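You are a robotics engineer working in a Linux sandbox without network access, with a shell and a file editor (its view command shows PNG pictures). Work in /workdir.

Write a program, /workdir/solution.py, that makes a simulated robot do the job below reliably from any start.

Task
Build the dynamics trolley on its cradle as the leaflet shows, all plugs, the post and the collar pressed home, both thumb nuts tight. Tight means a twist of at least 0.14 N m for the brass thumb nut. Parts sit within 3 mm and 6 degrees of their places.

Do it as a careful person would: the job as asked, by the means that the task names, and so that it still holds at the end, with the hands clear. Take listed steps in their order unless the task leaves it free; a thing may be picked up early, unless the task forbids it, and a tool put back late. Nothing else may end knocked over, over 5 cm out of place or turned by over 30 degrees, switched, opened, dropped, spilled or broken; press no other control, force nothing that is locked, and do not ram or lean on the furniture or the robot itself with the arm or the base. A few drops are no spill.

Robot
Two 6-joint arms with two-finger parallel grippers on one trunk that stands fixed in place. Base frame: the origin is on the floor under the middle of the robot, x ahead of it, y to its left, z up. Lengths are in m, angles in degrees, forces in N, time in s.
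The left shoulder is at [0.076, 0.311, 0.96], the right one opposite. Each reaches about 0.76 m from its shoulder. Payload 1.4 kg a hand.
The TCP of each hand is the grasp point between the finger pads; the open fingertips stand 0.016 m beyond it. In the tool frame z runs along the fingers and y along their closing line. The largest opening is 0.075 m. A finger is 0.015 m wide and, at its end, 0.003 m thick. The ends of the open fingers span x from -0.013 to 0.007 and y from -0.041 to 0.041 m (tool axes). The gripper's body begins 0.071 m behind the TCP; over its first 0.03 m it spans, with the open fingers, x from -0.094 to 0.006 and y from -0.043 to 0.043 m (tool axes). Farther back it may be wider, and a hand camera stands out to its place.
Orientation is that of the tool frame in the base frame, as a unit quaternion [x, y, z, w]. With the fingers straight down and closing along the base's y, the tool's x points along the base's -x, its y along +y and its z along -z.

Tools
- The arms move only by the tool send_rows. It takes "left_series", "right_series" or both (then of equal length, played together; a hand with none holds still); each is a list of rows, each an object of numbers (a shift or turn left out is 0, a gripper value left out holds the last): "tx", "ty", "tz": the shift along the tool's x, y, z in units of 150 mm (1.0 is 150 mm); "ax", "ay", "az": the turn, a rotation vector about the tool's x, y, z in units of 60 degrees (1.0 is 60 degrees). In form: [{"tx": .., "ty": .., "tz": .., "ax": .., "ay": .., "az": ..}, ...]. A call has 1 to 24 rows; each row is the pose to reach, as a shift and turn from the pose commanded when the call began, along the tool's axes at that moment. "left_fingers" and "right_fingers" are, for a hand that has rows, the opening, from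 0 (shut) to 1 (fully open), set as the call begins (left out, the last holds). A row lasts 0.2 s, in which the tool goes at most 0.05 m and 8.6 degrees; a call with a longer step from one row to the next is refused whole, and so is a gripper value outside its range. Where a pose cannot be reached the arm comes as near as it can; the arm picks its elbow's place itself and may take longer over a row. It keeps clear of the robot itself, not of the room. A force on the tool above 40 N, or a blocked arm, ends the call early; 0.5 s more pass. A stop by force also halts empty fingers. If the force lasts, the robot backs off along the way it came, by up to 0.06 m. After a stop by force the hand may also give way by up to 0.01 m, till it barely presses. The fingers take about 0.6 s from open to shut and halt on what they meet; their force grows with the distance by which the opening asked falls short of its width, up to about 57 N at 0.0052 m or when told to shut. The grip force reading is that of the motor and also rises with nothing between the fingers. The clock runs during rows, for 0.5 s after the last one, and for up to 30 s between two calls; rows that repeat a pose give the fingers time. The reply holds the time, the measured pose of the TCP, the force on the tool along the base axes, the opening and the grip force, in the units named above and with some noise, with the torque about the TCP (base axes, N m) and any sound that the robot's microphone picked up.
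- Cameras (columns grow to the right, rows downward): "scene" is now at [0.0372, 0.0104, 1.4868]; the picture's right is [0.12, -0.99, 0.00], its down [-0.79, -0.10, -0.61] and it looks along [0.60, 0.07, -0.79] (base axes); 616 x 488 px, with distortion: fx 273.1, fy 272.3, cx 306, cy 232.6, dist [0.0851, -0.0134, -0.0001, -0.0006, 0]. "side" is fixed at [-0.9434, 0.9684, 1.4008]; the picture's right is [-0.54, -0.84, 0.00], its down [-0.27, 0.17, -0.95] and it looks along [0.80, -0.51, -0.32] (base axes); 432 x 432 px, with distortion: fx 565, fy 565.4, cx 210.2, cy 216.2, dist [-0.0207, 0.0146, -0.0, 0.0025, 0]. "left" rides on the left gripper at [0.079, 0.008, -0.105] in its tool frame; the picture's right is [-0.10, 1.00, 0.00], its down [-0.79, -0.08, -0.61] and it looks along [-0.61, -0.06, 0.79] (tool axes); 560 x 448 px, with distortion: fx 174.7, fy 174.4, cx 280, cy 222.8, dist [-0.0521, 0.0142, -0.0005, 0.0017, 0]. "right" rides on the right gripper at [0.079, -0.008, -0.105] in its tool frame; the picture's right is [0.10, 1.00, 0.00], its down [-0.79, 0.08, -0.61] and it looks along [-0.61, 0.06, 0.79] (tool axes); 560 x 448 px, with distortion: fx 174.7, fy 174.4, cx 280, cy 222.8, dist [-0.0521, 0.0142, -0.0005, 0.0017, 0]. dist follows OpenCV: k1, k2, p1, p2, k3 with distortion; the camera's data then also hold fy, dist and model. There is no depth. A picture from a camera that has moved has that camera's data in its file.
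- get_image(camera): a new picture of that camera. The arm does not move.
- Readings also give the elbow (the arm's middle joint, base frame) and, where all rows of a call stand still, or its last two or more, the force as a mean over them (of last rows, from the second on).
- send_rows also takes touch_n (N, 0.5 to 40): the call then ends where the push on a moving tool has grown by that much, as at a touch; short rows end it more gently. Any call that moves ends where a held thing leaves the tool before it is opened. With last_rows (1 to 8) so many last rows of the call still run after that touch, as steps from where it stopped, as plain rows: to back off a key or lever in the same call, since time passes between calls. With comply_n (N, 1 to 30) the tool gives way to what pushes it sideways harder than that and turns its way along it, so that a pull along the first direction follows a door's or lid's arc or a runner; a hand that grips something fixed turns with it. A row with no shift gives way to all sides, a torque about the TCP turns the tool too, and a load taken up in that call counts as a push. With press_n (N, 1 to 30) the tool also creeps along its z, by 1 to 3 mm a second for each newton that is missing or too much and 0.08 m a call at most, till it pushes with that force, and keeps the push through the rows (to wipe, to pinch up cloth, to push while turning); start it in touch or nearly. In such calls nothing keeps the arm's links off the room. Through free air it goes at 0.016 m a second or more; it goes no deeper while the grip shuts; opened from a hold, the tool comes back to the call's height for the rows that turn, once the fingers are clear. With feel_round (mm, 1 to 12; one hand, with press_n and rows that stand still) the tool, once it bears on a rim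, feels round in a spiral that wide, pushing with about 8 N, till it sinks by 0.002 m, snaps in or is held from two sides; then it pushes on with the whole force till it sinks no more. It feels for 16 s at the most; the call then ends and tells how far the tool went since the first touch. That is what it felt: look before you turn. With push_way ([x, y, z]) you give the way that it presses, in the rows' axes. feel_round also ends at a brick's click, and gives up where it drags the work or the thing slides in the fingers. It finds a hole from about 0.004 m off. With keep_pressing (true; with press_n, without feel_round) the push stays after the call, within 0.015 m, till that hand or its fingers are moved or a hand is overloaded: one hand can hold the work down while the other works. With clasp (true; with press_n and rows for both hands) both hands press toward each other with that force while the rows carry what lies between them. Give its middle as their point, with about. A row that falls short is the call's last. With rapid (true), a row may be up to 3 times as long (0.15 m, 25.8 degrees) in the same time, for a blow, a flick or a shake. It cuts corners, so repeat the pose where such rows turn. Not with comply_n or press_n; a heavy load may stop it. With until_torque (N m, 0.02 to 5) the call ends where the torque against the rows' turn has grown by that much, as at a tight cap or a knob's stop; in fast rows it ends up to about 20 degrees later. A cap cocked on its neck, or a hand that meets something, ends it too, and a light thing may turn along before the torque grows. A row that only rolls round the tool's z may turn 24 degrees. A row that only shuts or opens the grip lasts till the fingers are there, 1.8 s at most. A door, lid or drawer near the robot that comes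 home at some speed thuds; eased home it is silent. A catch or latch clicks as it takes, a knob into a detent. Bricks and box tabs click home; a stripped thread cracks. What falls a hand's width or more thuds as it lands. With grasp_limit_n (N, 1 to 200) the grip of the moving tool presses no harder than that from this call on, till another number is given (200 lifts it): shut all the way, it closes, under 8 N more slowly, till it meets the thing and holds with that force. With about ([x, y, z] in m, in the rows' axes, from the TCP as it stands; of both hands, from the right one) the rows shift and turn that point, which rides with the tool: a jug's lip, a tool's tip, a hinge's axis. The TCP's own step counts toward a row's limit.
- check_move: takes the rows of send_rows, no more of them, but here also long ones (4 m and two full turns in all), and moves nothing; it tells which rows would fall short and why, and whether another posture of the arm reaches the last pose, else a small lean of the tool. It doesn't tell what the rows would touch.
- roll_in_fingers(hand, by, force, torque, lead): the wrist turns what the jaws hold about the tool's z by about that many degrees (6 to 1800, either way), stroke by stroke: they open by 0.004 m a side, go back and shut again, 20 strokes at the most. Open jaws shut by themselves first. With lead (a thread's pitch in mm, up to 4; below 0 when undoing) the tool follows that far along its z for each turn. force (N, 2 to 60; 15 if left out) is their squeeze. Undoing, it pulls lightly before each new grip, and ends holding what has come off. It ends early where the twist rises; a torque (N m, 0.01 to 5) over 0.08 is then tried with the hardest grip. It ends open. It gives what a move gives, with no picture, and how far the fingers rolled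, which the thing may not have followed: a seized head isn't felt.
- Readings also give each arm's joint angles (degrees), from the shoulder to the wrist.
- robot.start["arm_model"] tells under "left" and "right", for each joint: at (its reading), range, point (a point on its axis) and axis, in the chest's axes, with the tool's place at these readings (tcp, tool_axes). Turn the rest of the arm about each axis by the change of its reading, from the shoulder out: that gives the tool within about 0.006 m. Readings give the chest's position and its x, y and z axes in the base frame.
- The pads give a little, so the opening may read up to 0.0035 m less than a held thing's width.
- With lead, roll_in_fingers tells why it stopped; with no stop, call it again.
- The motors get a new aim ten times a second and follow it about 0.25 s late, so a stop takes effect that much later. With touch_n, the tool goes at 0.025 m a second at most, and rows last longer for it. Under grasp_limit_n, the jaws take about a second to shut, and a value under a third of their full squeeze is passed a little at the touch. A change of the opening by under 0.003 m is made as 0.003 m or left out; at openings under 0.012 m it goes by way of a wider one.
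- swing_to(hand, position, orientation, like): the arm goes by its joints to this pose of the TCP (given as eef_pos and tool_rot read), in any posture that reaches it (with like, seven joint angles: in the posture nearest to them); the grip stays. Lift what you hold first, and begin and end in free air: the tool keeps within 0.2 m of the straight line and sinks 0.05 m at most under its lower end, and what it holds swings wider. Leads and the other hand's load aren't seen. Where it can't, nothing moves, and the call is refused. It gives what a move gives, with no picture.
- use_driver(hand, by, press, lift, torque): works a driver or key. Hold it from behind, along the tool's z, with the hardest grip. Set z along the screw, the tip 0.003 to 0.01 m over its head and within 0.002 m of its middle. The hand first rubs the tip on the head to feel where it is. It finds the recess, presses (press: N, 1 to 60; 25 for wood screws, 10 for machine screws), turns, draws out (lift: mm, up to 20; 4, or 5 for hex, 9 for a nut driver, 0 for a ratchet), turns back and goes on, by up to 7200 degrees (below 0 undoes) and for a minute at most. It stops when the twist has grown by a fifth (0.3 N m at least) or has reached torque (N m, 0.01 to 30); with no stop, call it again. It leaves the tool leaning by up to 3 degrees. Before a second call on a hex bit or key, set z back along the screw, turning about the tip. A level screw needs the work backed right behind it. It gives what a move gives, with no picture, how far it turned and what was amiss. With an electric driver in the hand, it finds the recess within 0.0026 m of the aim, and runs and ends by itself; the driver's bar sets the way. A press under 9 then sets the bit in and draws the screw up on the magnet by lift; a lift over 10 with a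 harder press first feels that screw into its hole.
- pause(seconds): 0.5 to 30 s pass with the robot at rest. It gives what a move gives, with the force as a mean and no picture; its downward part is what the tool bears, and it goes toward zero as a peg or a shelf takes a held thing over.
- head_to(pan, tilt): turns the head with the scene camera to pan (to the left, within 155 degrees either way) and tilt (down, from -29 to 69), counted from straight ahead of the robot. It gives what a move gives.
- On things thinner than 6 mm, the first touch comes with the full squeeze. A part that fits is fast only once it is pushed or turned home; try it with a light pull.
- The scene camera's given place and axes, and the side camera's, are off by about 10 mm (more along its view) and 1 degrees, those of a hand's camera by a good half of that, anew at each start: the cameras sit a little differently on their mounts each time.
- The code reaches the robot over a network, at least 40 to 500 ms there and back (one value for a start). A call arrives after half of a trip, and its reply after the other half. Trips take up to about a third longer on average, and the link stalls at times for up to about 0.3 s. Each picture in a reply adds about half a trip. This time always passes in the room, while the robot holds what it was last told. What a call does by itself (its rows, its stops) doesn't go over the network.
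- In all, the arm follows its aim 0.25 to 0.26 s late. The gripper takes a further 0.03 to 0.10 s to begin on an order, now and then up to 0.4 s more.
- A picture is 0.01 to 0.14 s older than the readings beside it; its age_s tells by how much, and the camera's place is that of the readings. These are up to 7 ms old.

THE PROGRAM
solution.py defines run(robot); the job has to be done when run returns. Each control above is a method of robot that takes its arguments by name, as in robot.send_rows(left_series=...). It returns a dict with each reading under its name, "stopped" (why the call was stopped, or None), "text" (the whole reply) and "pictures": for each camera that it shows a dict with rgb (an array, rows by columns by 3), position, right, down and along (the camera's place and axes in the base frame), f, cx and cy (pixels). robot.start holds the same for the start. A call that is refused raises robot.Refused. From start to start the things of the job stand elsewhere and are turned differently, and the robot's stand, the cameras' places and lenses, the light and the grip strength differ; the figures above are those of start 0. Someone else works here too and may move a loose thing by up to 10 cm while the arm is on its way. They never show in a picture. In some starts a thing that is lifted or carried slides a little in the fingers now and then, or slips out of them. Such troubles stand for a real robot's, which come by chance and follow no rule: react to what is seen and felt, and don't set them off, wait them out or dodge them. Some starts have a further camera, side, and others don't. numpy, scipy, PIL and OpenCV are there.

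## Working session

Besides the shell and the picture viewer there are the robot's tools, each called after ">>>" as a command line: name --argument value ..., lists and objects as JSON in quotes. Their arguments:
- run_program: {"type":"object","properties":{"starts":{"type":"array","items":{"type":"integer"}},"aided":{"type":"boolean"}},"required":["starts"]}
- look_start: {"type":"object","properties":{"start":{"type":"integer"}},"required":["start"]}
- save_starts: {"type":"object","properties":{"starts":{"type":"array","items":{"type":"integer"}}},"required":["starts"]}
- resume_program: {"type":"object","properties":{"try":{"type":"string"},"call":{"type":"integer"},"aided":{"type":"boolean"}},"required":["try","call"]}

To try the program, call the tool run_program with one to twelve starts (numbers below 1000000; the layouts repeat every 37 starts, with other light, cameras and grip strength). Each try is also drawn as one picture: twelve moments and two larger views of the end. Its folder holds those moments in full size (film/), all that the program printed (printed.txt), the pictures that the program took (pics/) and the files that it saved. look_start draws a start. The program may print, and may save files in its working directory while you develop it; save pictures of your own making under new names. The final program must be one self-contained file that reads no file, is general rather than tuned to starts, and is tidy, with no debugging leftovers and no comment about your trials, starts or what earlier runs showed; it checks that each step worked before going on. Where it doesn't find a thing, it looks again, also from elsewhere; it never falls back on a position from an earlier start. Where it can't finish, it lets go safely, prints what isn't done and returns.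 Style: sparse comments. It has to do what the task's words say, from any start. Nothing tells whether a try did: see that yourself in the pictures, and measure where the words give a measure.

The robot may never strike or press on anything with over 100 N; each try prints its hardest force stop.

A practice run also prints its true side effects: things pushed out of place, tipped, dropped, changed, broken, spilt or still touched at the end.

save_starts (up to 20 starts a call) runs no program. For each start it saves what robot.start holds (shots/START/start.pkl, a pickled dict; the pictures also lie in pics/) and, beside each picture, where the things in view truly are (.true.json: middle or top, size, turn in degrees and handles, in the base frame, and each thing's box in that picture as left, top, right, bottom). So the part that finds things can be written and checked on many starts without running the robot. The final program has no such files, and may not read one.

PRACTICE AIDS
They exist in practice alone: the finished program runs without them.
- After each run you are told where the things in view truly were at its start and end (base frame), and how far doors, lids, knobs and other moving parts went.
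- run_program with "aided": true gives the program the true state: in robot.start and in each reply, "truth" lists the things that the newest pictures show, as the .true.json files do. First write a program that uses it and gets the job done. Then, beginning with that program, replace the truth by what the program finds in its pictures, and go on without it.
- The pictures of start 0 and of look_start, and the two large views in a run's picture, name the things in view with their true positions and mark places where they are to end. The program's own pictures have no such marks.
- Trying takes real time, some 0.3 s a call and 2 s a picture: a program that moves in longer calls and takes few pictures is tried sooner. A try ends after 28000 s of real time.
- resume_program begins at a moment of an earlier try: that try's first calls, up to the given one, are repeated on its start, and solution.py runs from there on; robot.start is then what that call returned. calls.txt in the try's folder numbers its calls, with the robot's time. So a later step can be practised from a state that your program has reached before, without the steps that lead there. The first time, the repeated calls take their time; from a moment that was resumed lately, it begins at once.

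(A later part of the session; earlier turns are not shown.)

>>> run_program --starts '[249,244,246,235,241,247,250,258,251,254,225,242]'

```text
start 249: the program ran to its end; ended at 2937 s after 1660 calls; force stops 0; side effects: none; picture: runs/039_start249/film.png
truly, at the start (base frame, m): wheel set middle [0.308, 0.376, 0.785], turned -93.0 degrees; wheel set middle [0.304, 0.298, 0.785], turned -93.0 degrees; ballast block middle [0.417, 0.355, 0.772], turned -93.0 degrees; trolley deck middle [0.479, 0.292, 0.779], turned -93.0 degrees; brass mass middle [0.36, -0.282, 0.776], turned -178.0 degrees; brass mass middle [0.362, -0.362, 0.776], turned -178.0 degrees; red mass middle [0.364, -0.442, 0.777], turned -178.0 degrees; timing card middle [0.497, -0.358, 0.789], turned -88.0 degrees; axle keeper middle [0.27, 0.219, 0.764], turned -93.0 degrees; brass thumb nut middle [0.285, -0.279, 0.769], turned -178.0 degrees; axle keeper middle [0.33, 0.216, 0.764], turned -93.0 degrees; brass thumb nut middle [0.287, -0.344, 0.769], turned -178.0 degrees; mass post middle [0.29, -0.449, 0.778], turned -178.0 degrees; grip collar middle [0.288, -0.399, 0.769], turned -178.0 degrees; card clip middle [0.43, -0.275, 0.773], turned -88.0 degrees; red buffer middle [0.434, -0.434, 0.766], turned -88.0 degrees
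truly, at the end (base frame, m): wheel set middle [0.437, -0.139, 0.786], turned 90.0 degrees; wheel set middle [0.438, 0.037, 0.786], turned 90.0 degrees; ballast block middle [0.437, -0.051, 0.789], turned -90.0 degrees; trolley deck middle [0.437, -0.051, 0.812], turned -90.0 degrees; brass mass middle [0.437, -0.052, 0.823], turned -105.0 degrees; brass mass middle [0.437, -0.051, 0.83], turned -76.0 degrees; red mass middle [0.437, -0.051, 0.839], turned -120.0 degrees; timing card middle [0.437, 0.039, 0.859], turned 90.0 degrees; axle keeper middle [0.438, 0.038, 0.792], turned -90.0 degrees; brass thumb nut middle [0.438, 0.001, 0.818], turned -71.0 degrees; axle keeper middle [0.437, -0.138, 0.792], turned -90.0 degrees; brass thumb nut middle [0.437, -0.103, 0.818], turned -139.0 degrees; mass post middle [0.437, -0.051, 0.835], turned -135.0 degrees; grip collar middle [0.437, -0.051, 0.852], turned -63.0 degrees; card clip middle [0.437, 0.039, 0.827], turned -90.0 degrees; red buffer middle [0.437, -0.18, 0.796], turned -90.0 degrees
Tightening the nut, attempt 1: the right arm stopped: stopped in row 4 (right hand): the held thing left the tool; the commanded pose is now the measured one.
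The trolley is built.

start 244: the program ran to its end; ended at 2448 s after 1346 calls; force stops 0; side effects: none; picture: runs/039_start244/film.png
truly, at the start (base frame, m): wheel set middle [0.316, 0.449, 0.785], turned -92.0 degrees; wheel set middle [0.313, 0.371, 0.785], turned -92.0 degrees; ballast block middle [0.425, 0.429, 0.772], turned -92.0 degrees; trolley deck middle [0.487, 0.366, 0.779], turned -92.0 degrees; brass mass middle [0.398, -0.187, 0.776], turned -178.0 degrees; brass mass middle [0.401, -0.267, 0.776], turned -178.0 degrees; red mass middle [0.405, -0.347, 0.777], turned -178.0 degrees; timing card middle [0.536, -0.261, 0.789], turned -88.0 degrees; axle keeper middle [0.279, 0.291, 0.764], turned -92.0 degrees; brass thumb nut middle [0.323, -0.185, 0.769], turned -178.0 degrees; axle keeper middle [0.346, 0.232, 0.749], turned 0.0 degrees; brass thumb nut middle [0.326, -0.25, 0.769], turned -178.0 degrees; mass post middle [0.33, -0.355, 0.778], turned -178.0 degrees; grip collar middle [0.328, -0.305, 0.769], turned -178.0 degrees; card clip middle [0.468, -0.179, 0.773], turned -88.0 degrees; red buffer middle [0.474, -0.338, 0.766], turned -88.0 degrees
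truly, at the end (base frame, m): wheel set middle [0.437, -0.038, 0.786], turned 90.0 degrees; wheel set middle [0.439, 0.138, 0.786], turned 89.0 degrees; ballast block middle [0.438, 0.051, 0.789], turned -90.0 degrees; trolley deck middle [0.439, 0.05, 0.812], turned -90.0 degrees; brass mass middle [0.439, 0.05, 0.823], turned -149.0 degrees; brass mass middle [0.439, 0.05, 0.83], turned -137.0 degrees; red mass middle [0.438, 0.05, 0.839], turned -122.0 degrees; timing card middle [0.44, 0.141, 0.859], turned -90.0 degrees; axle keeper middle [0.438, -0.038, 0.792], turned 90.0 degrees; brass thumb nut middle [0.438, 0.102, 0.818], turned -109.0 degrees; axle keeper middle [0.439, 0.138, 0.792], turned 90.0 degrees; brass thumb nut middle [0.438, -0.002, 0.818], turned 117.0 degrees; mass post middle [0.439, 0.05, 0.835], turned -86.0 degrees; grip collar middle [0.439, 0.05, 0.852], turned -74.0 degrees; card clip middle [0.44, 0.14, 0.827], turned -90.0 degrees; red buffer middle [0.437, -0.079, 0.796], turned -90.0 degrees
The trolley is built.

start 246: the program ran to its end; ended at 854 s after 519 calls; force stops 0; side effects: none; picture: runs/039_start246/film.png
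truly, at the start (base frame, m): wheel set middle [0.302, 0.334, 0.785], turned -81.0 degrees; wheel set middle [0.314, 0.257, 0.785], turned -81.0 degrees; ballast block middle [0.413, 0.335, 0.772], turned -81.0 degrees; trolley deck middle [0.486, 0.286, 0.779], turned -81.0 degrees; brass mass middle [0.391, -0.282, 0.776], turned -174.0 degrees; brass mass middle [0.4, -0.361, 0.776], turned -174.0 degrees; red mass middle [0.408, -0.441, 0.777], turned -174.0 degrees; timing card middle [0.534, -0.347, 0.789], turned -84.0 degrees; axle keeper middle [0.28, 0.105, 0.749], turned 19.0 degrees; brass thumb nut middle [0.316, -0.285, 0.769], turned -174.0 degrees; axle keeper middle [0.24, 0.175, 0.749], turned 125.0 degrees; brass thumb nut middle [0.323, -0.35, 0.769], turned -174.0 degrees; mass post middle [0.334, -0.454, 0.778], turned -174.0 degrees; grip collar middle [0.329, -0.405, 0.769], turned -174.0 degrees; card clip middle [0.46, -0.269, 0.773], turned -84.0 degrees; red buffer middle [0.477, -0.428, 0.766], turned -84.0 degrees
truly, at the end (base frame, m): wheel set middle [0.438, -0.138, 0.786], turned -90.0 degrees; wheel set middle [0.438, 0.038, 0.786], turned -90.0 degrees; ballast block middle [0.438, -0.05, 0.789], turned -90.0 degrees; trolley deck middle [0.438, -0.049, 0.812], turned -90.0 degrees; brass mass middle [0.391, -0.282, 0.776], turned -174.0 degrees; brass mass middle [0.4, -0.361, 0.776], turned -174.0 degrees; red mass middle [0.408, -0.441, 0.777], turned -174.0 degrees; timing card middle [0.534, -0.347, 0.789], turned -84.0 degrees; axle keeper middle [0.438, 0.038, 0.792], turned 90.0 degrees; brass thumb nut middle [0.352, -0.341, 0.769], turned -179.0 degrees; axle keeper middle [0.437, -0.138, 0.792], turned 90.0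 degrees; brass thumb nut middle [0.323, -0.35, 0.769], turned -174.0 degrees; mass post middle [0.334, -0.454, 0.778], turned -174.0 degrees; grip collar middle [0.329, -0.405, 0.769], turned -174.0 degrees; card clip middle [0.46, -0.269, 0.773], turned -84.0 degrees; red buffer middle [0.437, -0.179, 0.796], turned -90.0 degrees
Fitting the nut, attempt 1: the nut is not where it was.
Fitting the nut, attempt 2: the nut was not found.
Fitting the nut, attempt 3: the nut was not found.
Fitting the nut, attempt 4: the nut was not found.
Fitting the nut, attempt 5: the nut was not found.
Fitting the nut, attempt 6: the nut was not found.
Fitting the nut, attempt 7: the nut was not found.
Fitting the nut, attempt 8: the nut was not found.
Fitting the nut, attempt 9: the nut was not found.
Stopped: fitting the nut failed. Not done: nut, nut, post, brass mass, brass mass, red mass, clip, collar, card

start 235: the program ran to its end; ended at 3325 s after 1828 calls; force stops 0; side effects: none; picture: runs/039_start235/film.png
truly, at the start (base frame, m): wheel set middle [0.429, 0.296, 0.785], turned -96.0 degrees; wheel set middle [0.421, 0.219, 0.785], turned -96.0 degrees; ballast block middle [0.537, 0.269, 0.772], turned -96.0 degrees; trolley deck middle [0.595, 0.202, 0.779], turned -96.0 degrees; brass mass middle [0.394, -0.336, 0.776], turned -177.0 degrees; brass mass middle [0.397, -0.416, 0.776], turned -177.0 degrees; red mass middle [0.401, -0.496, 0.777], turned -177.0 degrees; timing card middle [0.532, -0.409, 0.789], turned -87.0 degrees; axle keeper middle [0.382, 0.142, 0.764], turned -96.0 degrees; brass thumb nut middle [0.318, -0.335, 0.769], turned -177.0 degrees; axle keeper middle [0.441, 0.135, 0.764], turned -96.0 degrees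; brass thumb nut middle [0.322, -0.4, 0.769], turned -177.0 degrees; mass post middle [0.327, -0.504, 0.778], turned -177.0 degrees; grip collar middle [0.324, -0.454, 0.769], turned -177.0 degrees; card clip middle [0.463, -0.328, 0.773], turned -87.0 degrees; red buffer middle [0.471, -0.487, 0.766], turned -87.0 degrees
truly, at the end (base frame, m): wheel set middle [0.487, -0.188, 0.786], turned 90.0 degrees; wheel set middle [0.487, -0.012, 0.786], turned -90.0 degrees; ballast block middle [0.487, -0.1, 0.789], turned -90.0 degrees; trolley deck middle [0.487, -0.1, 0.812], turned -90.0 degrees; brass mass middle [0.394, -0.336, 0.776], turned -177.0 degrees; brass mass middle [0.398, -0.416, 0.776], turned -177.0 degrees; red mass middle [0.402, -0.496, 0.777], turned -177.0 degrees; timing card middle [0.532, -0.409, 0.789], turned -87.0 degrees; axle keeper middle [0.487, -0.012, 0.792], turned -90.0 degrees; brass thumb nut middle [0.487, -0.048, 0.818], turned -33.0 degrees; axle keeper middle [0.487, -0.188, 0.792], turned -90.0 degrees; brass thumb nut middle [0.487, -0.152, 0.818], turned -108.0 degrees; mass post middle [0.297, -0.2, 0.746], turned -104.0 degrees; grip collar middle [0.324, -0.454, 0.769], turned -177.0 degrees; card clip middle [0.463, -0.327, 0.773], turned -87.0 degrees; red buffer middle [0.487, -0.23, 0.796], turned -90.0 degrees
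Fitting the tow eye, attempt 1: the tow eye does not go in.
Fitting the post, attempt 1: the post does not go in.
Fitting the post, attempt 2: the post does not go in.
Fitting the post, attempt 3: the right fingers missed the post.
Fitting the post, attempt 4: the post was not found.
Fitting the post, attempt 5: the post was not found.
Fitting the post, attempt 6: the post was not found.
Fitting the post, attempt 7: the post was not found.
Fitting the post, attempt 8: the post was not found.
Fitting the post, attempt 9: the post was not found.
Stopped: fitting the post failed. Not done: post, brass mass, brass mass, red mass, clip, collar, card

start 241: the program ran to its end; ended at 2582 s after 1731 calls; force stops 0; side effects: none; picture: runs/039_start241/film.png
truly, at the start (base frame, m): wheel set middle [0.358, 0.384, 0.785], turned -91.0 degrees; wheel set middle [0.356, 0.306, 0.785], turned -91.0 degrees; ballast block middle [0.468, 0.365, 0.772], turned -91.0 degrees; trolley deck middle [0.531, 0.304, 0.779], turned -91.0 degrees; brass mass middle [0.407, -0.236, 0.776], turned 179.0 degrees; brass mass middle [0.406, -0.316, 0.776], turned 179.0 degrees; red mass middle [0.405, -0.396, 0.777], turned 179.0 degrees; timing card middle [0.541, -0.318, 0.789], turned -91.0 degrees; axle keeper middle [0.324, 0.226, 0.764], turned -91.0 degrees; brass thumb nut middle [0.332, -0.23, 0.769], turned 179.0 degrees; axle keeper middle [0.27, 0.255, 0.749], turned 105.0 degrees; brass thumb nut middle [0.331, -0.295, 0.769], turned 179.0 degrees; mass post middle [0.329, -0.4, 0.778], turned 179.0 degrees; grip collar middle [0.33, -0.35, 0.769], turned 179.0 degrees; card clip middle [0.477, -0.232, 0.773], turned -91.0 degrees; red buffer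 middle [0.475, -0.392, 0.766], turned -91.0 degrees
truly, at the end (base frame, m): wheel set middle [0.487, -0.088, 0.786], turned 89.0 degrees; wheel set middle [0.489, 0.088, 0.786], turned -90.0 degrees; ballast block middle [0.488, 0.0, 0.789], turned -90.0 degrees; trolley deck middle [0.488, 0.0, 0.812], turned -90.0 degrees; brass mass middle [0.488, 0.0, 0.823], turned -165.0 degrees; brass mass middle [0.488, -0.001, 0.83], turned -136.0 degrees; red mass middle [0.488, 0.0, 0.839], turned -137.0 degrees; timing card middle [0.489, 0.089, 0.859], turned 89.0 degrees; axle keeper middle [0.487, -0.088, 0.792], turned -90.0 degrees; brass thumb nut middle [0.488, 0.052, 0.818], turned 146.0 degrees; axle keeper middle [0.489, 0.088, 0.792], turned 90.0 degrees; brass thumb nut middle [0.488, -0.052, 0.818], turned 94.0 degrees; mass post middle [0.488, 0.0, 0.835], turned -135.0 degrees; grip collar middle [0.488, 0.0, 0.852], turned -113.0 degrees; card clip middle [0.489, 0.09, 0.827], turned -90.0 degrees; red buffer middle [0.487, -0.13, 0.796], turned -90.0 degrees
Fitting the keeper, attempt 1: the keeper cannot be set in with this grip.
The trolley is built.

start 247: the program ran to its end; ended at 3117 s after 1813 calls; force stops 0; side effects: none; picture: runs/039_start247/film.png
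truly, at the start (base frame, m): wheel set middle [0.342, 0.466, 0.785], turned -87.0 degrees; wheel set middle [0.346, 0.388, 0.785], turned -87.0 degrees; ballast block middle [0.453, 0.456, 0.772], turned -87.0 degrees; trolley deck middle [0.521, 0.399, 0.779], turned -87.0 degrees; brass mass middle [0.382, -0.191, 0.776], turned -172.0 degrees; brass mass middle [0.393, -0.27, 0.776], turned -172.0 degrees; red mass middle [0.405, -0.349, 0.777], turned -172.0 degrees; timing card middle [0.527, -0.251, 0.789], turned -82.0 degrees; axle keeper middle [0.321, 0.305, 0.764], turned -87.0 degrees; brass thumb nut middle [0.307, -0.196, 0.769], turned -172.0 degrees; axle keeper middle [0.381, 0.309, 0.764], turned -87.0 degrees; brass thumb nut middle [0.316, -0.261, 0.769], turned -172.0 degrees; mass post middle [0.331, -0.365, 0.778], turned -172.0 degrees; grip collar middle [0.324, -0.315, 0.769], turned -172.0 degrees; card clip middle [0.451, -0.176, 0.773], turned -82.0 degrees; red buffer middle [0.473, -0.334, 0.766], turned -82.0 degrees
truly, at the end (base frame, m): wheel set middle [0.438, -0.038, 0.786], turned 89.0 degrees; wheel set middle [0.44, 0.138, 0.786], turned 89.0 degrees; ballast block middle [0.439, 0.05, 0.789], turned -90.0 degrees; trolley deck middle [0.438, 0.05, 0.812], turned -91.0 degrees; brass mass middle [0.438, 0.05, 0.823], turned -152.0 degrees; brass mass middle [0.438, 0.05, 0.83], turned -135.0 degrees; red mass middle [0.438, 0.05, 0.839], turned -121.0 degrees; timing card middle [0.44, 0.139, 0.86], turned -91.0 degrees; axle keeper middle [0.439, 0.138, 0.792], turned 90.0 degrees; brass thumb nut middle [0.439, 0.102, 0.818], turned -83.0 degrees; axle keeper middle [0.437, -0.038, 0.792], turned 90.0 degrees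; brass thumb nut middle [0.438, -0.002, 0.818], turned -57.0 degrees; mass post middle [0.439, 0.05, 0.835], turned -119.0 degrees; grip collar middle [0.439, 0.05, 0.852], turned -73.0 degrees; card clip middle [0.439, 0.14, 0.827], turned -91.0 degrees; red buffer middle [0.437, -0.08, 0.796], turned -90.0 degrees
Fitting the keeper, attempt 1: the keeper does not go in.
Fitting the clip, attempt 1: the right fingers missed the clip.
Fitting the clip, attempt 2: the right fingers missed the clip.
Fitting the clip, attempt 3: the right fingers missed the clip.
Fitting the clip, attempt 4: the right fingers missed the clip.
Fitting the clip, attempt 5: the right fingers missed the clip.
The trolley is built.

start 250: the program ran to its end; ended at 2313 s after 1468 calls; force stops 0; side effects: none; picture: runs/039_start250/film.png
truly, at the start (base frame, m): wheel set middle [0.34, 0.338, 0.785], turned -92.0 degrees; wheel set middle [0.338, 0.26, 0.785], turned -92.0 degrees; ballast block middle [0.45, 0.319, 0.772], turned -92.0 degrees; trolley deck middle [0.513, 0.257, 0.779], turned -92.0 degrees; brass mass middle [0.444, -0.279, 0.776], turned -179.0 degrees; brass mass middle [0.445, -0.359, 0.776], turned -179.0 degrees; red mass middle [0.446, -0.439, 0.777], turned -179.0 degrees; timing card middle [0.58, -0.358, 0.789], turned -89.0 degrees; axle keeper middle [0.417, 0.398, 0.749], turned -4.0 degrees; brass thumb nut middle [0.369, -0.275, 0.769], turned -179.0 degrees; axle keeper middle [0.366, 0.178, 0.764], turned -92.0 degrees; brass thumb nut middle [0.37, -0.34, 0.769], turned -179.0 degrees; mass post middle [0.371, -0.445, 0.778], turned -179.0 degrees; grip collar middle [0.37, -0.395, 0.769], turned -179.0 degrees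; card clip middle [0.514, -0.274, 0.773], turned -89.0 degrees; red buffer middle [0.516, -0.433, 0.766], turned -89.0 degrees
truly, at the end (base frame, m): wheel set middle [0.487, -0.138, 0.786], turned 90.0 degrees; wheel set middle [0.489, 0.038, 0.786], turned -90.0 degrees; ballast block middle [0.488, -0.05, 0.789], turned -90.0 degrees; trolley deck middle [0.488, -0.05, 0.812], turned -89.0 degrees; brass mass middle [0.488, -0.05, 0.823], turned -149.0 degrees; brass mass middle [0.488, -0.05, 0.83], turned -148.0 degrees; red mass middle [0.488, -0.05, 0.839], turned -134.0 degrees; timing card middle [0.487, 0.039, 0.859], turned 91.0 degrees; axle keeper middle [0.488, 0.037, 0.792], turned 90.0 degrees; brass thumb nut middle [0.488, 0.001, 0.818], turned -167.0 degrees; axle keeper middle [0.487, -0.139, 0.792], turned -90.0 degrees; brass thumb nut middle [0.488, -0.103, 0.818], turned -72.0 degrees; mass post middle [0.488, -0.05, 0.835], turned -122.0 degrees; grip collar middle [0.488, -0.05, 0.852], turned -131.0 degrees; card clip middle [0.487, 0.04, 0.827], turned -89.0 degrees; red buffer middle [0.487, -0.18, 0.795], turned -90.0 degrees
The trolley is built.

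start 258: the program ran to its end; ended at 2740 s after 1426 calls; force stops 1, the hardest at 40 N; side effects: none; picture: runs/039_start258/film.png
truly, at the start (base frame, m): wheel set middle [0.378, 0.415, 0.785], turned -92.0 degrees; wheel set middle [0.376, 0.337, 0.785], turned -92.0 degrees; ballast block middle [0.488, 0.396, 0.772], turned -92.0 degrees; trolley deck middle [0.551, 0.334, 0.779], turned -92.0 degrees; brass mass middle [0.415, -0.236, 0.776], turned 176.0 degrees; brass mass middle [0.41, -0.316, 0.776], turned 176.0 degrees; red mass middle [0.404, -0.396, 0.777], turned 176.0 degrees; timing card middle [0.544, -0.325, 0.789], turned -94.0 degrees; axle keeper middle [0.343, 0.257, 0.764], turned -92.0 degrees; brass thumb nut middle [0.341, -0.226, 0.769], turned 176.0 degrees; axle keeper middle [0.403, 0.255, 0.764], turned -92.0 degrees; brass thumb nut middle [0.336, -0.291, 0.769], turned 176.0 degrees; mass post middle [0.329, -0.395, 0.778], turned 176.0 degrees; grip collar middle [0.332, -0.345, 0.769], turned 176.0 degrees; card clip middle [0.485, -0.236, 0.773], turned -94.0 degrees; red buffer middle [0.474, -0.395, 0.766], turned -94.0 degrees
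truly, at the end (base frame, m): wheel set middle [0.488, -0.088, 0.786], turned 90.0 degrees; wheel set middle [0.489, 0.088, 0.786], turned 90.0 degrees; ballast block middle [0.488, 0.0, 0.789], turned -90.0 degrees; trolley deck middle [0.489, 0.0, 0.812], turned -90.0 degrees; brass mass middle [0.489, 0.0, 0.823], turned -151.0 degrees; brass mass middle [0.488, 0.0, 0.83], turned -133.0 degrees; red mass middle [0.488, 0.0, 0.839], turned -135.0 degrees; timing card middle [0.489, 0.089, 0.859], turned -90.0 degrees; axle keeper middle [0.488, 0.088, 0.792], turned -90.0 degrees; brass thumb nut middle [0.488, 0.052, 0.818], turned -123.0 degrees; axle keeper middle [0.488, -0.088, 0.792], turned -90.0 degrees; brass thumb nut middle [0.488, -0.052, 0.818], turned -79.0 degrees; mass post middle [0.489, 0.0, 0.835], turned -137.0 degrees; grip collar middle [0.489, 0.0, 0.852], turned -31.0 degrees; card clip middle [0.489, 0.09, 0.827], turned -90.0 degrees; red buffer middle [0.488, -0.13, 0.795], turned -90.0 degrees
Fitting the tow eye, attempt 1: the tow eye cannot be set in with this grip.
The trolley is built.

start 251: the program ran to its end; ended at 3548 s after 2559 calls; force stops 0; side effects: none; picture: runs/039_start251/film.png
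truly, at the start (base frame, m): wheel set middle [0.384, 0.347, 0.785], turned -87.0 degrees; wheel set middle [0.388, 0.269, 0.785], turned -87.0 degrees; ballast block middle [0.495, 0.337, 0.772], turned -87.0 degrees; trolley deck middle [0.563, 0.28, 0.779], turned -87.0 degrees; brass mass middle [0.49, -0.28, 0.776], turned -176.0 degrees; brass mass middle [0.495, -0.36, 0.776], turned -176.0 degrees; red mass middle [0.5, -0.439, 0.777], turned -176.0 degrees; timing card middle [0.63, -0.351, 0.789], turned -86.0 degrees; axle keeper middle [0.4, 0.117, 0.749], turned -2.0 degrees; brass thumb nut middle [0.415, -0.279, 0.769], turned -176.0 degrees; axle keeper middle [0.422, 0.19, 0.764], turned -87.0 degrees; brass thumb nut middle [0.419, -0.344, 0.769], turned -176.0 degrees; mass post middle [0.426, -0.449, 0.778], turned -176.0 degrees; grip collar middle [0.423, -0.399, 0.769], turned -176.0 degrees; card clip middle [0.56, -0.271, 0.773], turned -86.0 degrees; red buffer middle [0.57, -0.43, 0.766], turned -86.0 degrees
truly, at the end (base frame, m): wheel set middle [0.537, -0.139, 0.786], turned 89.0 degrees; wheel set middle [0.538, 0.037, 0.786], turned -91.0 degrees; ballast block middle [0.537, -0.05, 0.789], turned -90.0 degrees; trolley deck middle [0.538, -0.05, 0.812], turned -90.0 degrees; brass mass middle [0.538, -0.05, 0.823], turned -150.0 degrees; brass mass middle [0.538, -0.05, 0.83], turned -136.0 degrees; red mass middle [0.538, -0.05, 0.839], turned -136.0 degrees; timing card middle [0.539, 0.04, 0.86], turned 91.0 degrees; axle keeper middle [0.538, 0.037, 0.792], turned -90.0 degrees; brass thumb nut middle [0.538, 0.001, 0.818], turned -162.0 degrees; axle keeper middle [0.537, -0.139, 0.792], turned -90.0 degrees; brass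 thumb nut middle [0.537, -0.103, 0.818], turned -35.0 degrees; mass post middle [0.538, -0.05, 0.835], turned -122.0 degrees; grip collar middle [0.538, -0.05, 0.852], turned -131.0 degrees; card clip middle [0.538, 0.04, 0.827], turned -90.0 degrees; red buffer middle [0.537, -0.18, 0.795], turned -90.0 degrees
Fitting the tow eye, attempt 1: the tow eye does not go in.
Fitting the tow eye, attempt 2: the tow eye does not go in.
Fitting the tow eye, attempt 3: the right fingers do not get to the tow eye.
Fitting the tow eye, attempt 4: the right arm has no free way.
Fitting the buffer, attempt 1: the right arm fell short.
The trolley is built.

start 254: the program ran to its end; ended at 894 s after 438 calls; force stops 0; side effects: none; picture: runs/039_start254/film.png
truly, at the start (base frame, m): wheel set middle [0.444, 0.375, 0.785], turned -102.0 degrees; wheel set middle [0.428, 0.299, 0.785], turned -102.0 degrees; ballast block middle [0.548, 0.337, 0.772], turned -102.0 degrees; trolley deck middle [0.6, 0.265, 0.779], turned -102.0 degrees; brass mass middle [0.43, -0.293, 0.776], turned -178.0 degrees; brass mass middle [0.433, -0.373, 0.776], turned -178.0 degrees; red mass middle [0.435, -0.453, 0.777], turned -178.0 degrees; timing card middle [0.567, -0.369, 0.789], turned -88.0 degrees; axle keeper middle [0.382, 0.226, 0.764], turned -102.0 degrees; brass thumb nut middle [0.355, -0.291, 0.769], turned -178.0 degrees; axle keeper middle [0.441, 0.214, 0.764], turned -102.0 degrees; brass thumb nut middle [0.357, -0.355, 0.769], turned -178.0 degrees; mass post middle [0.36, -0.46, 0.778], turned -178.0 degrees; grip collar middle [0.359, -0.41, 0.769], turned -178.0 degrees; card clip middle [0.5, -0.286, 0.773], turned -88.0 degrees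; red buffer middle [0.505, -0.445, 0.766], turned -88.0 degrees
truly, at the end (base frame, m): wheel set middle [0.538, -0.138, 0.786], turned 90.0 degrees; wheel set middle [0.538, 0.037, 0.786], turned 90.0 degrees; ballast block middle [0.538, -0.051, 0.789], turned -90.0 degrees; trolley deck middle [0.596, 0.265, 0.779], turned -94.0 degrees; brass mass middle [0.43, -0.293, 0.776], turned -178.0 degrees; brass mass middle [0.433, -0.373, 0.776], turned -178.0 degrees; red mass middle [0.435, -0.453, 0.777], turned -178.0 degrees; timing card middle [0.567, -0.369, 0.789], turned -88.0 degrees; axle keeper middle [0.538, 0.037, 0.792], turned 90.0 degrees; brass thumb nut middle [0.355, -0.291, 0.769], turned -178.0 degrees; axle keeper middle [0.537, -0.139, 0.792], turned -90.0 degrees; brass thumb nut middle [0.357, -0.355, 0.769], turned -178.0 degrees; mass post middle [0.36, -0.46, 0.778], turned -178.0 degrees; grip collar middle [0.359, -0.41, 0.769], turned -178.0 degrees; card clip middle [0.5, -0.286, 0.773], turned -88.0 degrees; red buffer middle [0.537, -0.18, 0.796], turned -90.0 degrees
Fitting the deck, attempt 1: the left arm stopped: stopped in row 7 (left hand): the held thing left the tool; the commanded pose is now the measured one.
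Fitting the deck, attempt 2: no grip brings the deck to its place.
Fitting the deck, attempt 3: no grip brings the deck to its place.
Fitting the deck, attempt 4: no grip brings the deck to its place.
Fitting the deck, attempt 5: no grip brings the deck to its place.
Fitting the deck, attempt 6: no grip brings the deck to its place.
Fitting the deck, attempt 7: no grip brings the deck to its place.
Fitting the deck, attempt 8: no grip brings the deck to its place.
Fitting the deck, attempt 9: no grip brings the deck to its place.
Stopped: fitting the deck failed. Not done: deck, nut, nut, post, brass mass, brass mass, red mass, clip, collar, card

start 225: the program ran to its end; ended at 2996 s after 1911 calls; force stops 1, the hardest at 40 N; side effects: none; picture: runs/039_start225/film.png
truly, at the start (base frame, m): wheel set middle [0.386, 0.495, 0.785], turned -92.0 degrees; wheel set middle [0.384, 0.417, 0.785], turned -92.0 degrees; ballast block middle [0.496, 0.476, 0.772], turned -92.0 degrees; trolley deck middle [0.559, 0.414, 0.779], turned -92.0 degrees; brass mass middle [0.427, -0.147, 0.776], turned -174.0 degrees; brass mass middle [0.435, -0.227, 0.776], turned -174.0 degrees; red mass middle [0.444, -0.306, 0.777], turned -174.0 degrees; timing card middle [0.569, -0.212, 0.789], turned -84.0 degrees; axle keeper middle [0.292, 0.38, 0.749], turned -90.0 degrees; brass thumb nut middle [0.352, -0.15, 0.769], turned -174.0 degrees; axle keeper middle [0.406, 0.571, 0.749], turned -172.0 degrees; brass thumb nut middle [0.358, -0.215, 0.769], turned -174.0 degrees; mass post middle [0.37, -0.319, 0.778], turned -174.0 degrees; grip collar middle [0.364, -0.27, 0.769], turned -174.0 degrees; card clip middle [0.496, -0.135, 0.773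], turned -84.0 degrees; red buffer middle [0.513, -0.293, 0.766], turned -84.0 degrees
truly, at the end (base frame, m): wheel set middle [0.487, 0.012, 0.786], turned 90.0 degrees; wheel set middle [0.489, 0.188, 0.786], turned 89.0 degrees; ballast block middle [0.488, 0.1, 0.789], turned -91.0 degrees; trolley deck middle [0.489, 0.1, 0.812], turned -90.0 degrees; brass mass middle [0.488, 0.1, 0.823], turned -155.0 degrees; brass mass middle [0.488, 0.1, 0.83], turned -151.0 degrees; red mass middle [0.488, 0.099, 0.839], turned -133.0 degrees; timing card middle [0.489, 0.19, 0.859], turned -90.0 degrees; axle keeper middle [0.487, 0.012, 0.792], turned 89.0 degrees; brass thumb nut middle [0.489, 0.152, 0.818], turned 20.0 degrees; axle keeper middle [0.489, 0.188, 0.792], turned -91.0 degrees; brass thumb nut middle [0.488, 0.048, 0.818], turned 160.0 degrees; mass post middle [0.489, 0.1, 0.835], turned -148.0 degrees; grip collar middle [0.489, 0.1, 0.852], turned -178.0 degrees; card clip middle [0.489, 0.19, 0.827], turned -90.0 degrees; red buffer middle [0.487, -0.03, 0.795], turned -91.0 degrees
Fitting the keeper, attempt 1: the hands cannot meet at the keeper.
Fitting the post, attempt 1: the right arm stopped: stopped in row 3 (right hand): the force on the tool passed its limit at 40 N (the readings are from after the stop); the commanded pose is now the measured one.
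The trolley is built.

start 242: the program ran to its end; ended at 3577 s after 2134 calls; force stops 0; side effects: none; picture: runs/039_start242/film.png
truly, at the start (base frame, m): wheel set middle [0.392, 0.447, 0.785], turned -92.0 degrees; wheel set middle [0.389, 0.369, 0.785], turned -92.0 degrees; ballast block middle [0.501, 0.428, 0.772], turned -92.0 degrees; trolley deck middle [0.564, 0.365, 0.779], turned -92.0 degrees; brass mass middle [0.485, -0.193, 0.776], turned -178.0 degrees; brass mass middle [0.487, -0.273, 0.776], turned -178.0 degrees; red mass middle [0.489, -0.353, 0.777], turned -178.0 degrees; timing card middle [0.622, -0.269, 0.789], turned -88.0 degrees; axle keeper middle [0.356, 0.29, 0.764], turned -92.0 degrees; brass thumb nut middle [0.41, -0.19, 0.769], turned -178.0 degrees; axle keeper middle [0.312, 0.482, 0.749], turned -96.0 degrees; brass thumb nut middle [0.411, -0.255, 0.769], turned -178.0 degrees; mass post middle [0.414, -0.36, 0.778], turned -178.0 degrees; grip collar middle [0.413, -0.31, 0.769], turned -178.0 degrees; card clip middle [0.555, -0.186, 0.773], turned -88.0 degrees; red buffer middle [0.559, -0.345, 0.766], turned -88.0 degrees
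truly, at the end (base frame, m): wheel set middle [0.537, -0.038, 0.786], turned 90.0 degrees; wheel set middle [0.539, 0.138, 0.786], turned 89.0 degrees; ballast block middle [0.538, 0.05, 0.789], turned -91.0 degrees; trolley deck middle [0.539, 0.049, 0.812], turned -90.0 degrees; brass mass middle [0.539, 0.049, 0.823], turned -164.0 degrees; brass mass middle [0.539, 0.049, 0.83], turned -137.0 degrees; red mass middle [0.539, 0.048, 0.839], turned -149.0 degrees; timing card middle [0.54, 0.138, 0.86], turned -90.0 degrees; axle keeper middle [0.537, -0.038, 0.792], turned -90.0 degrees; brass thumb nut middle [0.538, 0.102, 0.818], turned 168.0 degrees; axle keeper middle [0.538, 0.138, 0.792], turned -90.0 degrees; brass thumb nut middle [0.538, -0.002, 0.818], turned -163.0 degrees; mass post middle [0.539, 0.049, 0.836], turned -138.0 degrees; grip collar middle [0.539, 0.048, 0.852], turned -90.0 degrees; card clip middle [0.539, 0.139, 0.827], turned -90.0 degrees; red buffer middle [0.537, -0.08, 0.796], turned -90.0 degrees
Fitting the deck, attempt 1: the deck does not go in.
The trolley is built.
```

```bash
cd /workdir; grep -n "DONE 7" runs/039_start246/log.txt; sed -n '/DONE 7/,$p' runs/039_start246/log.txt | cut -c1-170 | head -60
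```

```text
168:#429 735s DONE 7 deck cpu 76
#429 735s DONE 7 deck cpu 76
#429 735s PLAN nut 2.4 [('r', 21, 10)] 2s
#431 740s   look r board 0.85 nut 0.00
#431 740s TROUBLE Trouble the nut is not where it was approach1839<grasp1842<pick_up2492<bring2523<fit2597<act2746
Fitting the nut, attempt 1: the nut is not where it was.
#436 753s   look r board 0.62 nut 0.00
#438 758s   look r board 0.78 nut 0.00
#447 770s TROUBLE Trouble the nut was not found search1521<refind1536<bring2520<fit2597<act2746
Fitting the nut, attempt 2: the nut was not found.
#457 782s TROUBLE Trouble the nut was not found search1521<refind1536<bring2520<fit2597<act2746
Fitting the nut, attempt 3: the nut was not found.
#467 794s TROUBLE Trouble the nut was not found search1521<refind1536<bring2520<fit2597<act2746
Fitting the nut, attempt 4: the nut was not found.
#477 805s TROUBLE Trouble the nut was not found search1521<refind1536<bring2520<fit2597<act2746
Fitting the nut, attempt 5: the nut was not found.
#487 816s TROUBLE Trouble the nut was not found search1521<refind1536<bring2520<fit2597<act2746
Fitting the nut, attempt 6: the nut was not found.
#497 828s TROUBLE Trouble the nut was not found search1521<refind1536<bring2520<fit2597<act2746
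Fitting the nut, attempt 7: the nut was not found.
#507 840s TROUBLE Trouble the nut was not found search1521<refind1536<bring2520<fit2597<act2746
Fitting the nut, attempt 8: the nut was not found.
#517 851s TROUBLE Trouble the nut was not found search1521<refind1536<bring2520<fit2597<act2746
Fitting the nut, attempt 9: the nut was not found.
Stopped: fitting the nut failed. Not done: nut, nut, post, brass mass, brass mass, red mass, clip, collar, card
```

```bash
cd /workdir; sed -n '/DONE 6/,$p' runs/039_start254/log.txt | cut -c1-190 | head -50; cat src/i_plan.py
```

```text
#356 682s DONE 6 buffer cpu 56
#356 682s PLAN deck 5.2 [('l', 26, 40)] 2s
#358 689s   look l board 0.84 deck 0.65
#361 694s   look l board 0.77 deck 0.63
#366 702s   closed 23.4/25.6 [-0.0 1.0 0.1][-0.1 -0.6 -0.1]
#367 702s   look l board 0.78 deck 0.53
#368 705s    TEXT stopped in row 7 (left hand): the held thing left the tool; the commanded pose is now the measured one [0.0 -0.1 -2.6]
#368 705s FOLLOW [-0.0 45.8 82.8 16.9 72.5 -23.3] [0.0 -0.9 0.3 -1.3 0.1 -0.0]
#368 705s TROUBLE Trouble the left arm stopped: stopped in row 7 (left hand): the held thing left the tool; the commanded pose is now the measured one send1073<follow1089<follow2742<slide110
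Fitting the deck, attempt 1: the left arm stopped: stopped in row 7 (left hand): the held thing left the tool; the commanded pose is now the measured one.
#379 730s   look l cradle 0.85
#382 741s   look l cradle 0.30
#382 741s   pins deck kept
#382 741s inspect deck [611.0 175.0 758.0] 0.50 [587.7 158.0 775.3][121.1 -131.4 5.6]
#385 749s   look l cradle 0.75
#387 757s   look l cradle 0.62
#387 757s   pins deck kept
#387 757s inspect deck [581.0 178.0 758.0] 0.46 [592.2 190.5 776.2][-130.9 -122.7 1.2]
#389 762s   look l cradle 9.00
#391 770s   look l cradle 9.00
#391 770s   pins deck kept
#391 770s inspect deck [596.0 346.0 758.0] 0.85 [600.3 322.2 775.4][-129.3 -122.1 1.1]
#391 770s PLAN deck inf [] 0s
#391 770s TROUBLE Trouble no grip brings the deck to its place pick_up2491<bring2523<fit2597<act2746
Fitting the deck, attempt 2: no grip brings the deck to its place.
#395 779s   look l wheel set 0.92 deck 0.65
#398 790s   look l wheel set 9.00 deck 0.76
#398 790s   pins deck kept
#398 790s PLAN deck inf [] 0s
#398 790s TROUBLE Trouble no grip brings the deck to its place pick_up2491<bring2523<fit2597<act2746
Fitting the deck, attempt 3: no grip brings the deck to its place.
#403 803s   look l wheel set 9.00 deck 0.69
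#405 809s   look l wheel set 9.00 deck 0.58
#405 809s   pins deck kept
#405 809s PLAN deck inf [] 0s
#405 809s TROUBLE Trouble no grip brings the deck to its place pick_up2491<bring2523<fit2597<act2746
Fitting the deck, attempt 4: no grip brings the deck to its place.
#409 818s   look l wheel set 9.00 deck 0.68
#411 824s   look l wheel set 9.00 deck 0.59
#411 824s   pins deck kept
#411 824s PLAN deck inf [] 0s
#411 824s TROUBLE Trouble no grip brings the deck to its place pick_up2491<bring2523<fit2597<act2746
Fitting the deck, attempt 5: no grip brings the deck to its place.
#415 834s   look l wheel set 9.00 deck 0.67
#417 840s   look l wheel set 9.00 deck 0.59
#417 840s   pins deck kept
#417 840s PLAN deck inf [] 0s
#417 840s TROUBLE Trouble no grip brings the deck to its place pick_up2491<bring2523<fit2597<act2746
Fitting the deck, attempt 6: no grip brings the deck to its place.
#421 849s   look l wheel set 9.00 deck 0.68
Grip = collections.namedtuple('Grip', 'hand pose width')
Grips = collections.namedtuple('Grips', 'poses widths costs plain overhangs')
PAD = np.array([(x, 0, z) for x in np.arange(-9.7, 5.6) for z in np.arange(-9.5, 16) if x > -4.5 - (16 - z)])
TIPS = np.array([(-4.7, 0, 16), (5.8, 0, 16)])
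PLAY = 7.0


def make_grips(kind):
    """Tool poses in the part's frame with their widths and with costs that grow as the hold gets poorer.

    plain marks a thinned choice; overhangs tell how far beside a plug's pins the pads bear."""
    grips = []
    for frame, half, axes in kind.holds:
        for k, degrees, flip in itertools.product(map('xyz'.index, axes), range(0, 360, 10), BOTH):
            closing = flip * np.eye(3)[k]
            ahead = turn(np.eye(3)[k], degrees)[:3, :3] @ np.eye(3)[k - 1]
            facing = np.eye(4)
            facing[:3, :3] = np.c_[np.cross(closing, ahead), closing, ahead]
            reach = np.abs(ahead) @ half
            depths = np.arange(min(reach + 2.5, 13), max(3 - reach, -13), -0.5)
            points = hand_points('left', 2 * half[k] + 4)
            points = points[(points[:, 2] > -25) | (np.arange(len(points)) % 5 == 0)]
            for aside in (1, -2, -5, 4) if len(depths) else ():
                tools = facing @ np.array([at(aside, 0, depth - 16) for depth in depths])
                deepest = bisect.bisect(tools, False, key=lambda T: kind.bulk.distance(apply(frame @ T, points), 3).min() > 1.2)
                for n, T in enumerate(tools[deepest::5 if reach < 9 else 7]):
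                    pad = apply(T, PAD)
                    pad = pad[(np.abs(pad) <= np.maximum(half, 2.5)).all(1)]
                    if len(pad) >= 17 and kind.bulk.distance(apply(frame @ T, points), 3).min() > 1.2:
                        middle = apply(frame, pad.mean(0))
                        lever = np.cross(middle - kind.shape.centre, frame[:3, k]) * (1, 1, 1 if kind.flips else 0.3)
                        cost = 70 / len(pad) + 0.025 * norm(lever) + 0.05 * abs(aside - 1)
                        plain = degrees % 30 == 0 and aside == 1 and n % 2 == 0
                        grips.append((frame @ T, 2 * half[k], cost, plain, norm(np.maximum(np.abs(middle[:2]) - kind.row, 0))))
    return Grips(*map(np.array, zip(*grips)))


def stand_off(part, grip, back=-EZ):
    """How far the hand has to back away from a grip, along a direction in its own frame, to be clear of the part."""
    points = hand_points(grip.hand.name, 0)
    return next((d for d in range(18, 75, 4) if part.shape.distance(apply(grip.pose, points + d * back), 4).min() >= 4), 75)


class Stand:
    """How well a hand, with each of some grips, gets at a part in a given pose."""

    def __init__(self, cell, hand, part, pose, grips, widths, lift, strain, rocked=False):
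        self.cell, self.hand, self.part, self.widths = cell, hand, part, widths
        self.lifts = np.array([at(z=z) for z in np.arange(0, lift + 8, 8.0)])
        self.tools = pose @ part.kind.same @ grips[:, None]
        room = np.minimum(hand.room(self.tools), hand.room(self.lifts[-1] @ self.tools))
        for x, y in itertools.product(BOTH, BOTH) if rocked and part.kind.corner.any() else ():
            room = np.minimum(room, hand.room(self.lifts[-1] @ pose @ part.kind.rocked(x, y) @ inv(pose) @ self.tools) + 3)
        lean = np.degrees(np.arccos(np.clip(-self.tools[..., 2, 2], -1, 1)))
        q = np.nan_to_num(np.degrees(hand.joints(self.tools)))
        # A leaning tool and a stretched arm both make the hand soft and clumsy.
        costs = strain * ((lean / 40) ** 2 + 0.006 * np.maximum(60 - q[..., 2], 0) ** 2) + np.abs(q[..., 5]) / 300
        costs += 0.12 * np.maximum(16 - room, 0) + np.maximum(5 - room, 0)
        self.costs, self.room = np.where((room > -2) & (lean < 82), costs, np.inf), room
        i, s = np.nonzero(self.costs < np.inf)
        if len(i):
            gaps = cell.gaps(self.tools[i, s], hand_points(hand.name, widths[i] + PLAY, False), 5, [part])
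            self.costs[i, s] += np.where(gaps > 0, 0.1 * (5 - gaps), np.inf)
        self.checked = np.zeros(self.costs.shape, bool)

    def best(self, i):
        """The cost and the tool's pose for one grip, after a close check of the clearance."""
        while True:
            s = self.costs[i].argmin()
            if self.checked[i, s] or self.costs[i, s] == np.inf:
                return self.costs[i, s], self.tools[i, s]
            points = hand_points(self.hand.name, self.widths[i] + PLAY)
            gap = self.cell.gaps(self.lifts @ self.tools[i, s], points, 5, [self.part]).min()
            self.costs[i, s] += 0.1 * (5 - gap) ** 2 + 6 * max(1.3 - gap, 0) if gap > 0 else np.inf
            self.checked[i, s] = True

    def choice(self, extra, count):
        """The best grips here, no two alike."""
        found = []
        for i in np.argsort(self.costs.min(1) + extra):
            if len(found) >= count or self.costs[i].min() == np.inf:
                break
            unlike = np.abs(self.tools[found, 0, :3] - self.tools[i, 0, :3]) * (25, 25, 25, 1)
            if (unlike.max((1, 2)) > 5.5).all() and self.best(i)[0] < np.inf:
                found.append(i)
        return found


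class Planner(Finder):
    """Chooses the grips that bring a part to its seat, from hand to hand if need be."""

    HANDOVER = 3.0

    def plan(self, part, holding=None, whim=0.0):
        """Returns a cost and the grips in turn. holding is the grip in which the part already is; whim varies the choice."""
        kind, seat = part.kind, part.carrier.pose @ part.place
        poses, widths, costs, plain, overhangs = kind.grips
        costs = costs + whim * self.belief.random.random(len(costs))
        if holding:
            poses, widths = np.r_[poses, [holding.pose]], np.r_[widths, holding.width]
            costs, plain, overhangs = np.r_[costs, 0], np.r_[plain, False], np.r_[overhangs, 0]
        strain = 1.5 if kind.pressed else 1.0
        seats = {h: Stand(self, h, part, seat, poses, widths, part.travel + 10, strain, True) for h in self.hands}
        for stand in seats.values():
            stand.costs += 0.12 * overhangs[:, None]
        queue, order, starts, best = [], itertools.count(), {}, (np.inf, None)
        if holding:
            best = seats[holding.hand].best(len(poses) - 1)[0], [holding]
            starts[holding.hand] = [(0.0, len(poses) - 1, holding)]
        for hand in () if holding else self.hands:
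            pick = Stand(self, hand, part, part.pose, poses, widths, 24, 0.5)

            def start(i):
                cost, tool = pick.best(i)
                return cost + costs[i], i, Grip(hand, inv(part.pose) @ tool, widths[i])

            floor = pick.costs.min(1) + seats[hand].costs.min(1) + costs
            for i in np.argsort(floor):
                if floor[i] < best[0] and start(i)[0] + seats[hand].best(i)[0] < best[0]:
                    best = start(i)[0] + seats[hand].best(i)[0], [start(i)[2]]
            if best[0] > self.HANDOVER + 2:
                starts[hand] = [start(i) for i in pick.choice(costs, 70)]
        if best[0] < self.HANDOVER + 2:
            return best
        ends = {h: seats[h].choice(costs - 0.12 * overhangs, 90) for h in self.hands}
        least = {h: min([seats[h].best(i)[0] + costs[i] for i in ends[h]], default=np.inf) for h in self.hands}
        rest = {h: self.HANDOVER + min(least[self.other(h)], least[h] + self.HANDOVER + 0.4) for h in self.hands}
        for hand, options in starts.items():
            for cost, i, grip in options:
                heapq.heappush(queue, (cost + rest[hand], next(order), cost, i, [grip], False))
        middle = np.flatnonzero(plain & (costs < 1.6))
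        same = kind.same[::2] if kind.round else kind.same
        done = set()
        while queue and queue[0][0] < best[0]:
            _, _, cost, i, chain, last = heapq.heappop(queue)
            grip = chain[-1]
            if not last and ((grip.hand, i) in done or len(done) >= 150):
                continue
            if len(chain) > 1 and (self.hands_gap(*chain[-2:]) < 2.5 or self.meeting(part, *chain[-2:]) is None):
                continue
            if last:
                return cost, chain
            done.add((grip.hand, i))
            taker = self.other(grip.hand)
            others = np.union1d(middle if len(chain) < 3 else [], ends[taker]).astype(int)
            tools = same @ poses[others, None]
            gaps = self.rough_gaps(grip, taker, tools, widths[others])
            for n, j in enumerate(others):
                for s in np.argsort(-gaps[n])[:3]:
                    if gaps[n, s] > 2.5:
                        total = cost + self.HANDOVER + costs[j] + 0.15 * (8 - gaps[n, s])
                        longer = chain + [Grip(taker, tools[n, s], widths[j])]
                        if j in ends[taker]:
                            whole = total + seats[taker].best(j)[0]
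                            heapq.heappush(queue, (whole, next(order), whole, j, longer, True))
                        if len(chain) < 3:
                            heapq.heappush(queue, (total + rest[taker], next(order), total, j, longer, False))
        return best

    @staticmethod
    def rough_gaps(grip, taker, tools, widths):
        """Distances between a hand that grips and the other hand at many poses."""
        gaps = np.full(tools.shape[:2], -1.0)
        n, s = np.nonzero(tools[..., :3, 2] @ grip.pose[:3, 2] < 0.6)
        shape = hand_shape(grip.hand.name, round(grip.width + PLAY / 2))
        for fine, stride in ((False, 1), (True, 7)):
            if len(n):
                points = hand_points(taker.name, widths[n] + PLAY / 2, fine)[:, ::stride]
                gaps[n, s] = shape.distance(apply(inv(grip.pose) @ tools[n, s], points), 8).min(1)
                n, s = n[gaps[n, s] > 2.5], s[gaps[n, s] > 2.5]
        return gaps

    @staticmethod
    def hands_gap(first, second):
        """The least distance between two hands on one part, as either opens and backs away."""
        backing, least = np.array([at(z=-z) for z in (0, 10, 22, 40)]), 8
        for one, two in ((first, second), (second, first)):
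            points = apply(inv(one.pose) @ two.pose @ backing, hand_points(two.hand.name, two.width + PLAY))
            least = min(least, hand_shape(one.hand.name, round(one.width)).distance(points, 8).min())
            if least < 2.5:
                break
        return least

    def meeting(self, part, giver, taker):
        """A pose of the part over the free table at which both hands hold it at ease, or None."""
        random = np.random.default_rng(1)
        poses = np.tile(np.eye(4), (2500, 1, 1))
        poses[:, :3, :3] = Rotation.random(len(poses), random).as_matrix()
        poses[:, :3, 3] = random.uniform((-170, -60, 130), (-100, 60, 260), (len(poses), 3)) + self.cradle.pose[:3, 3] * (1, 0.5, 1)
        room = np.minimum(giver.hand.room(poses @ giver.pose), taker.hand.room(poses @ taker.pose))
        good = np.flatnonzero(room > 10)
        poses, room = poses[good], room[good]
        for grip in (giver, taker) if len(good) else ():
            room = np.minimum(room, grip.hand.room(poses @ grip.pose @ at(z=-25 - stand_off(part, grip))))
        for k in np.argsort(0.05 * poses[:, 2, 3] - np.minimum(room, 28))[:25]:
            tools = [poses[k] @ grip.pose for grip in (giver, taker)]
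            free = min(self.gaps(T, hand_points(grip.hand.name, 75), 25, [part]) for T, grip in zip(tools, (giver, taker)))
            joints = giver.hand.joints(tools[0]), taker.hand.joints(tools[1])
            if room[k] > 10 and free >= 25 and self.arms_gap(giver.hand, *joints, 30, links_only=True) >= 20:
                return poses[k]
        return None
```

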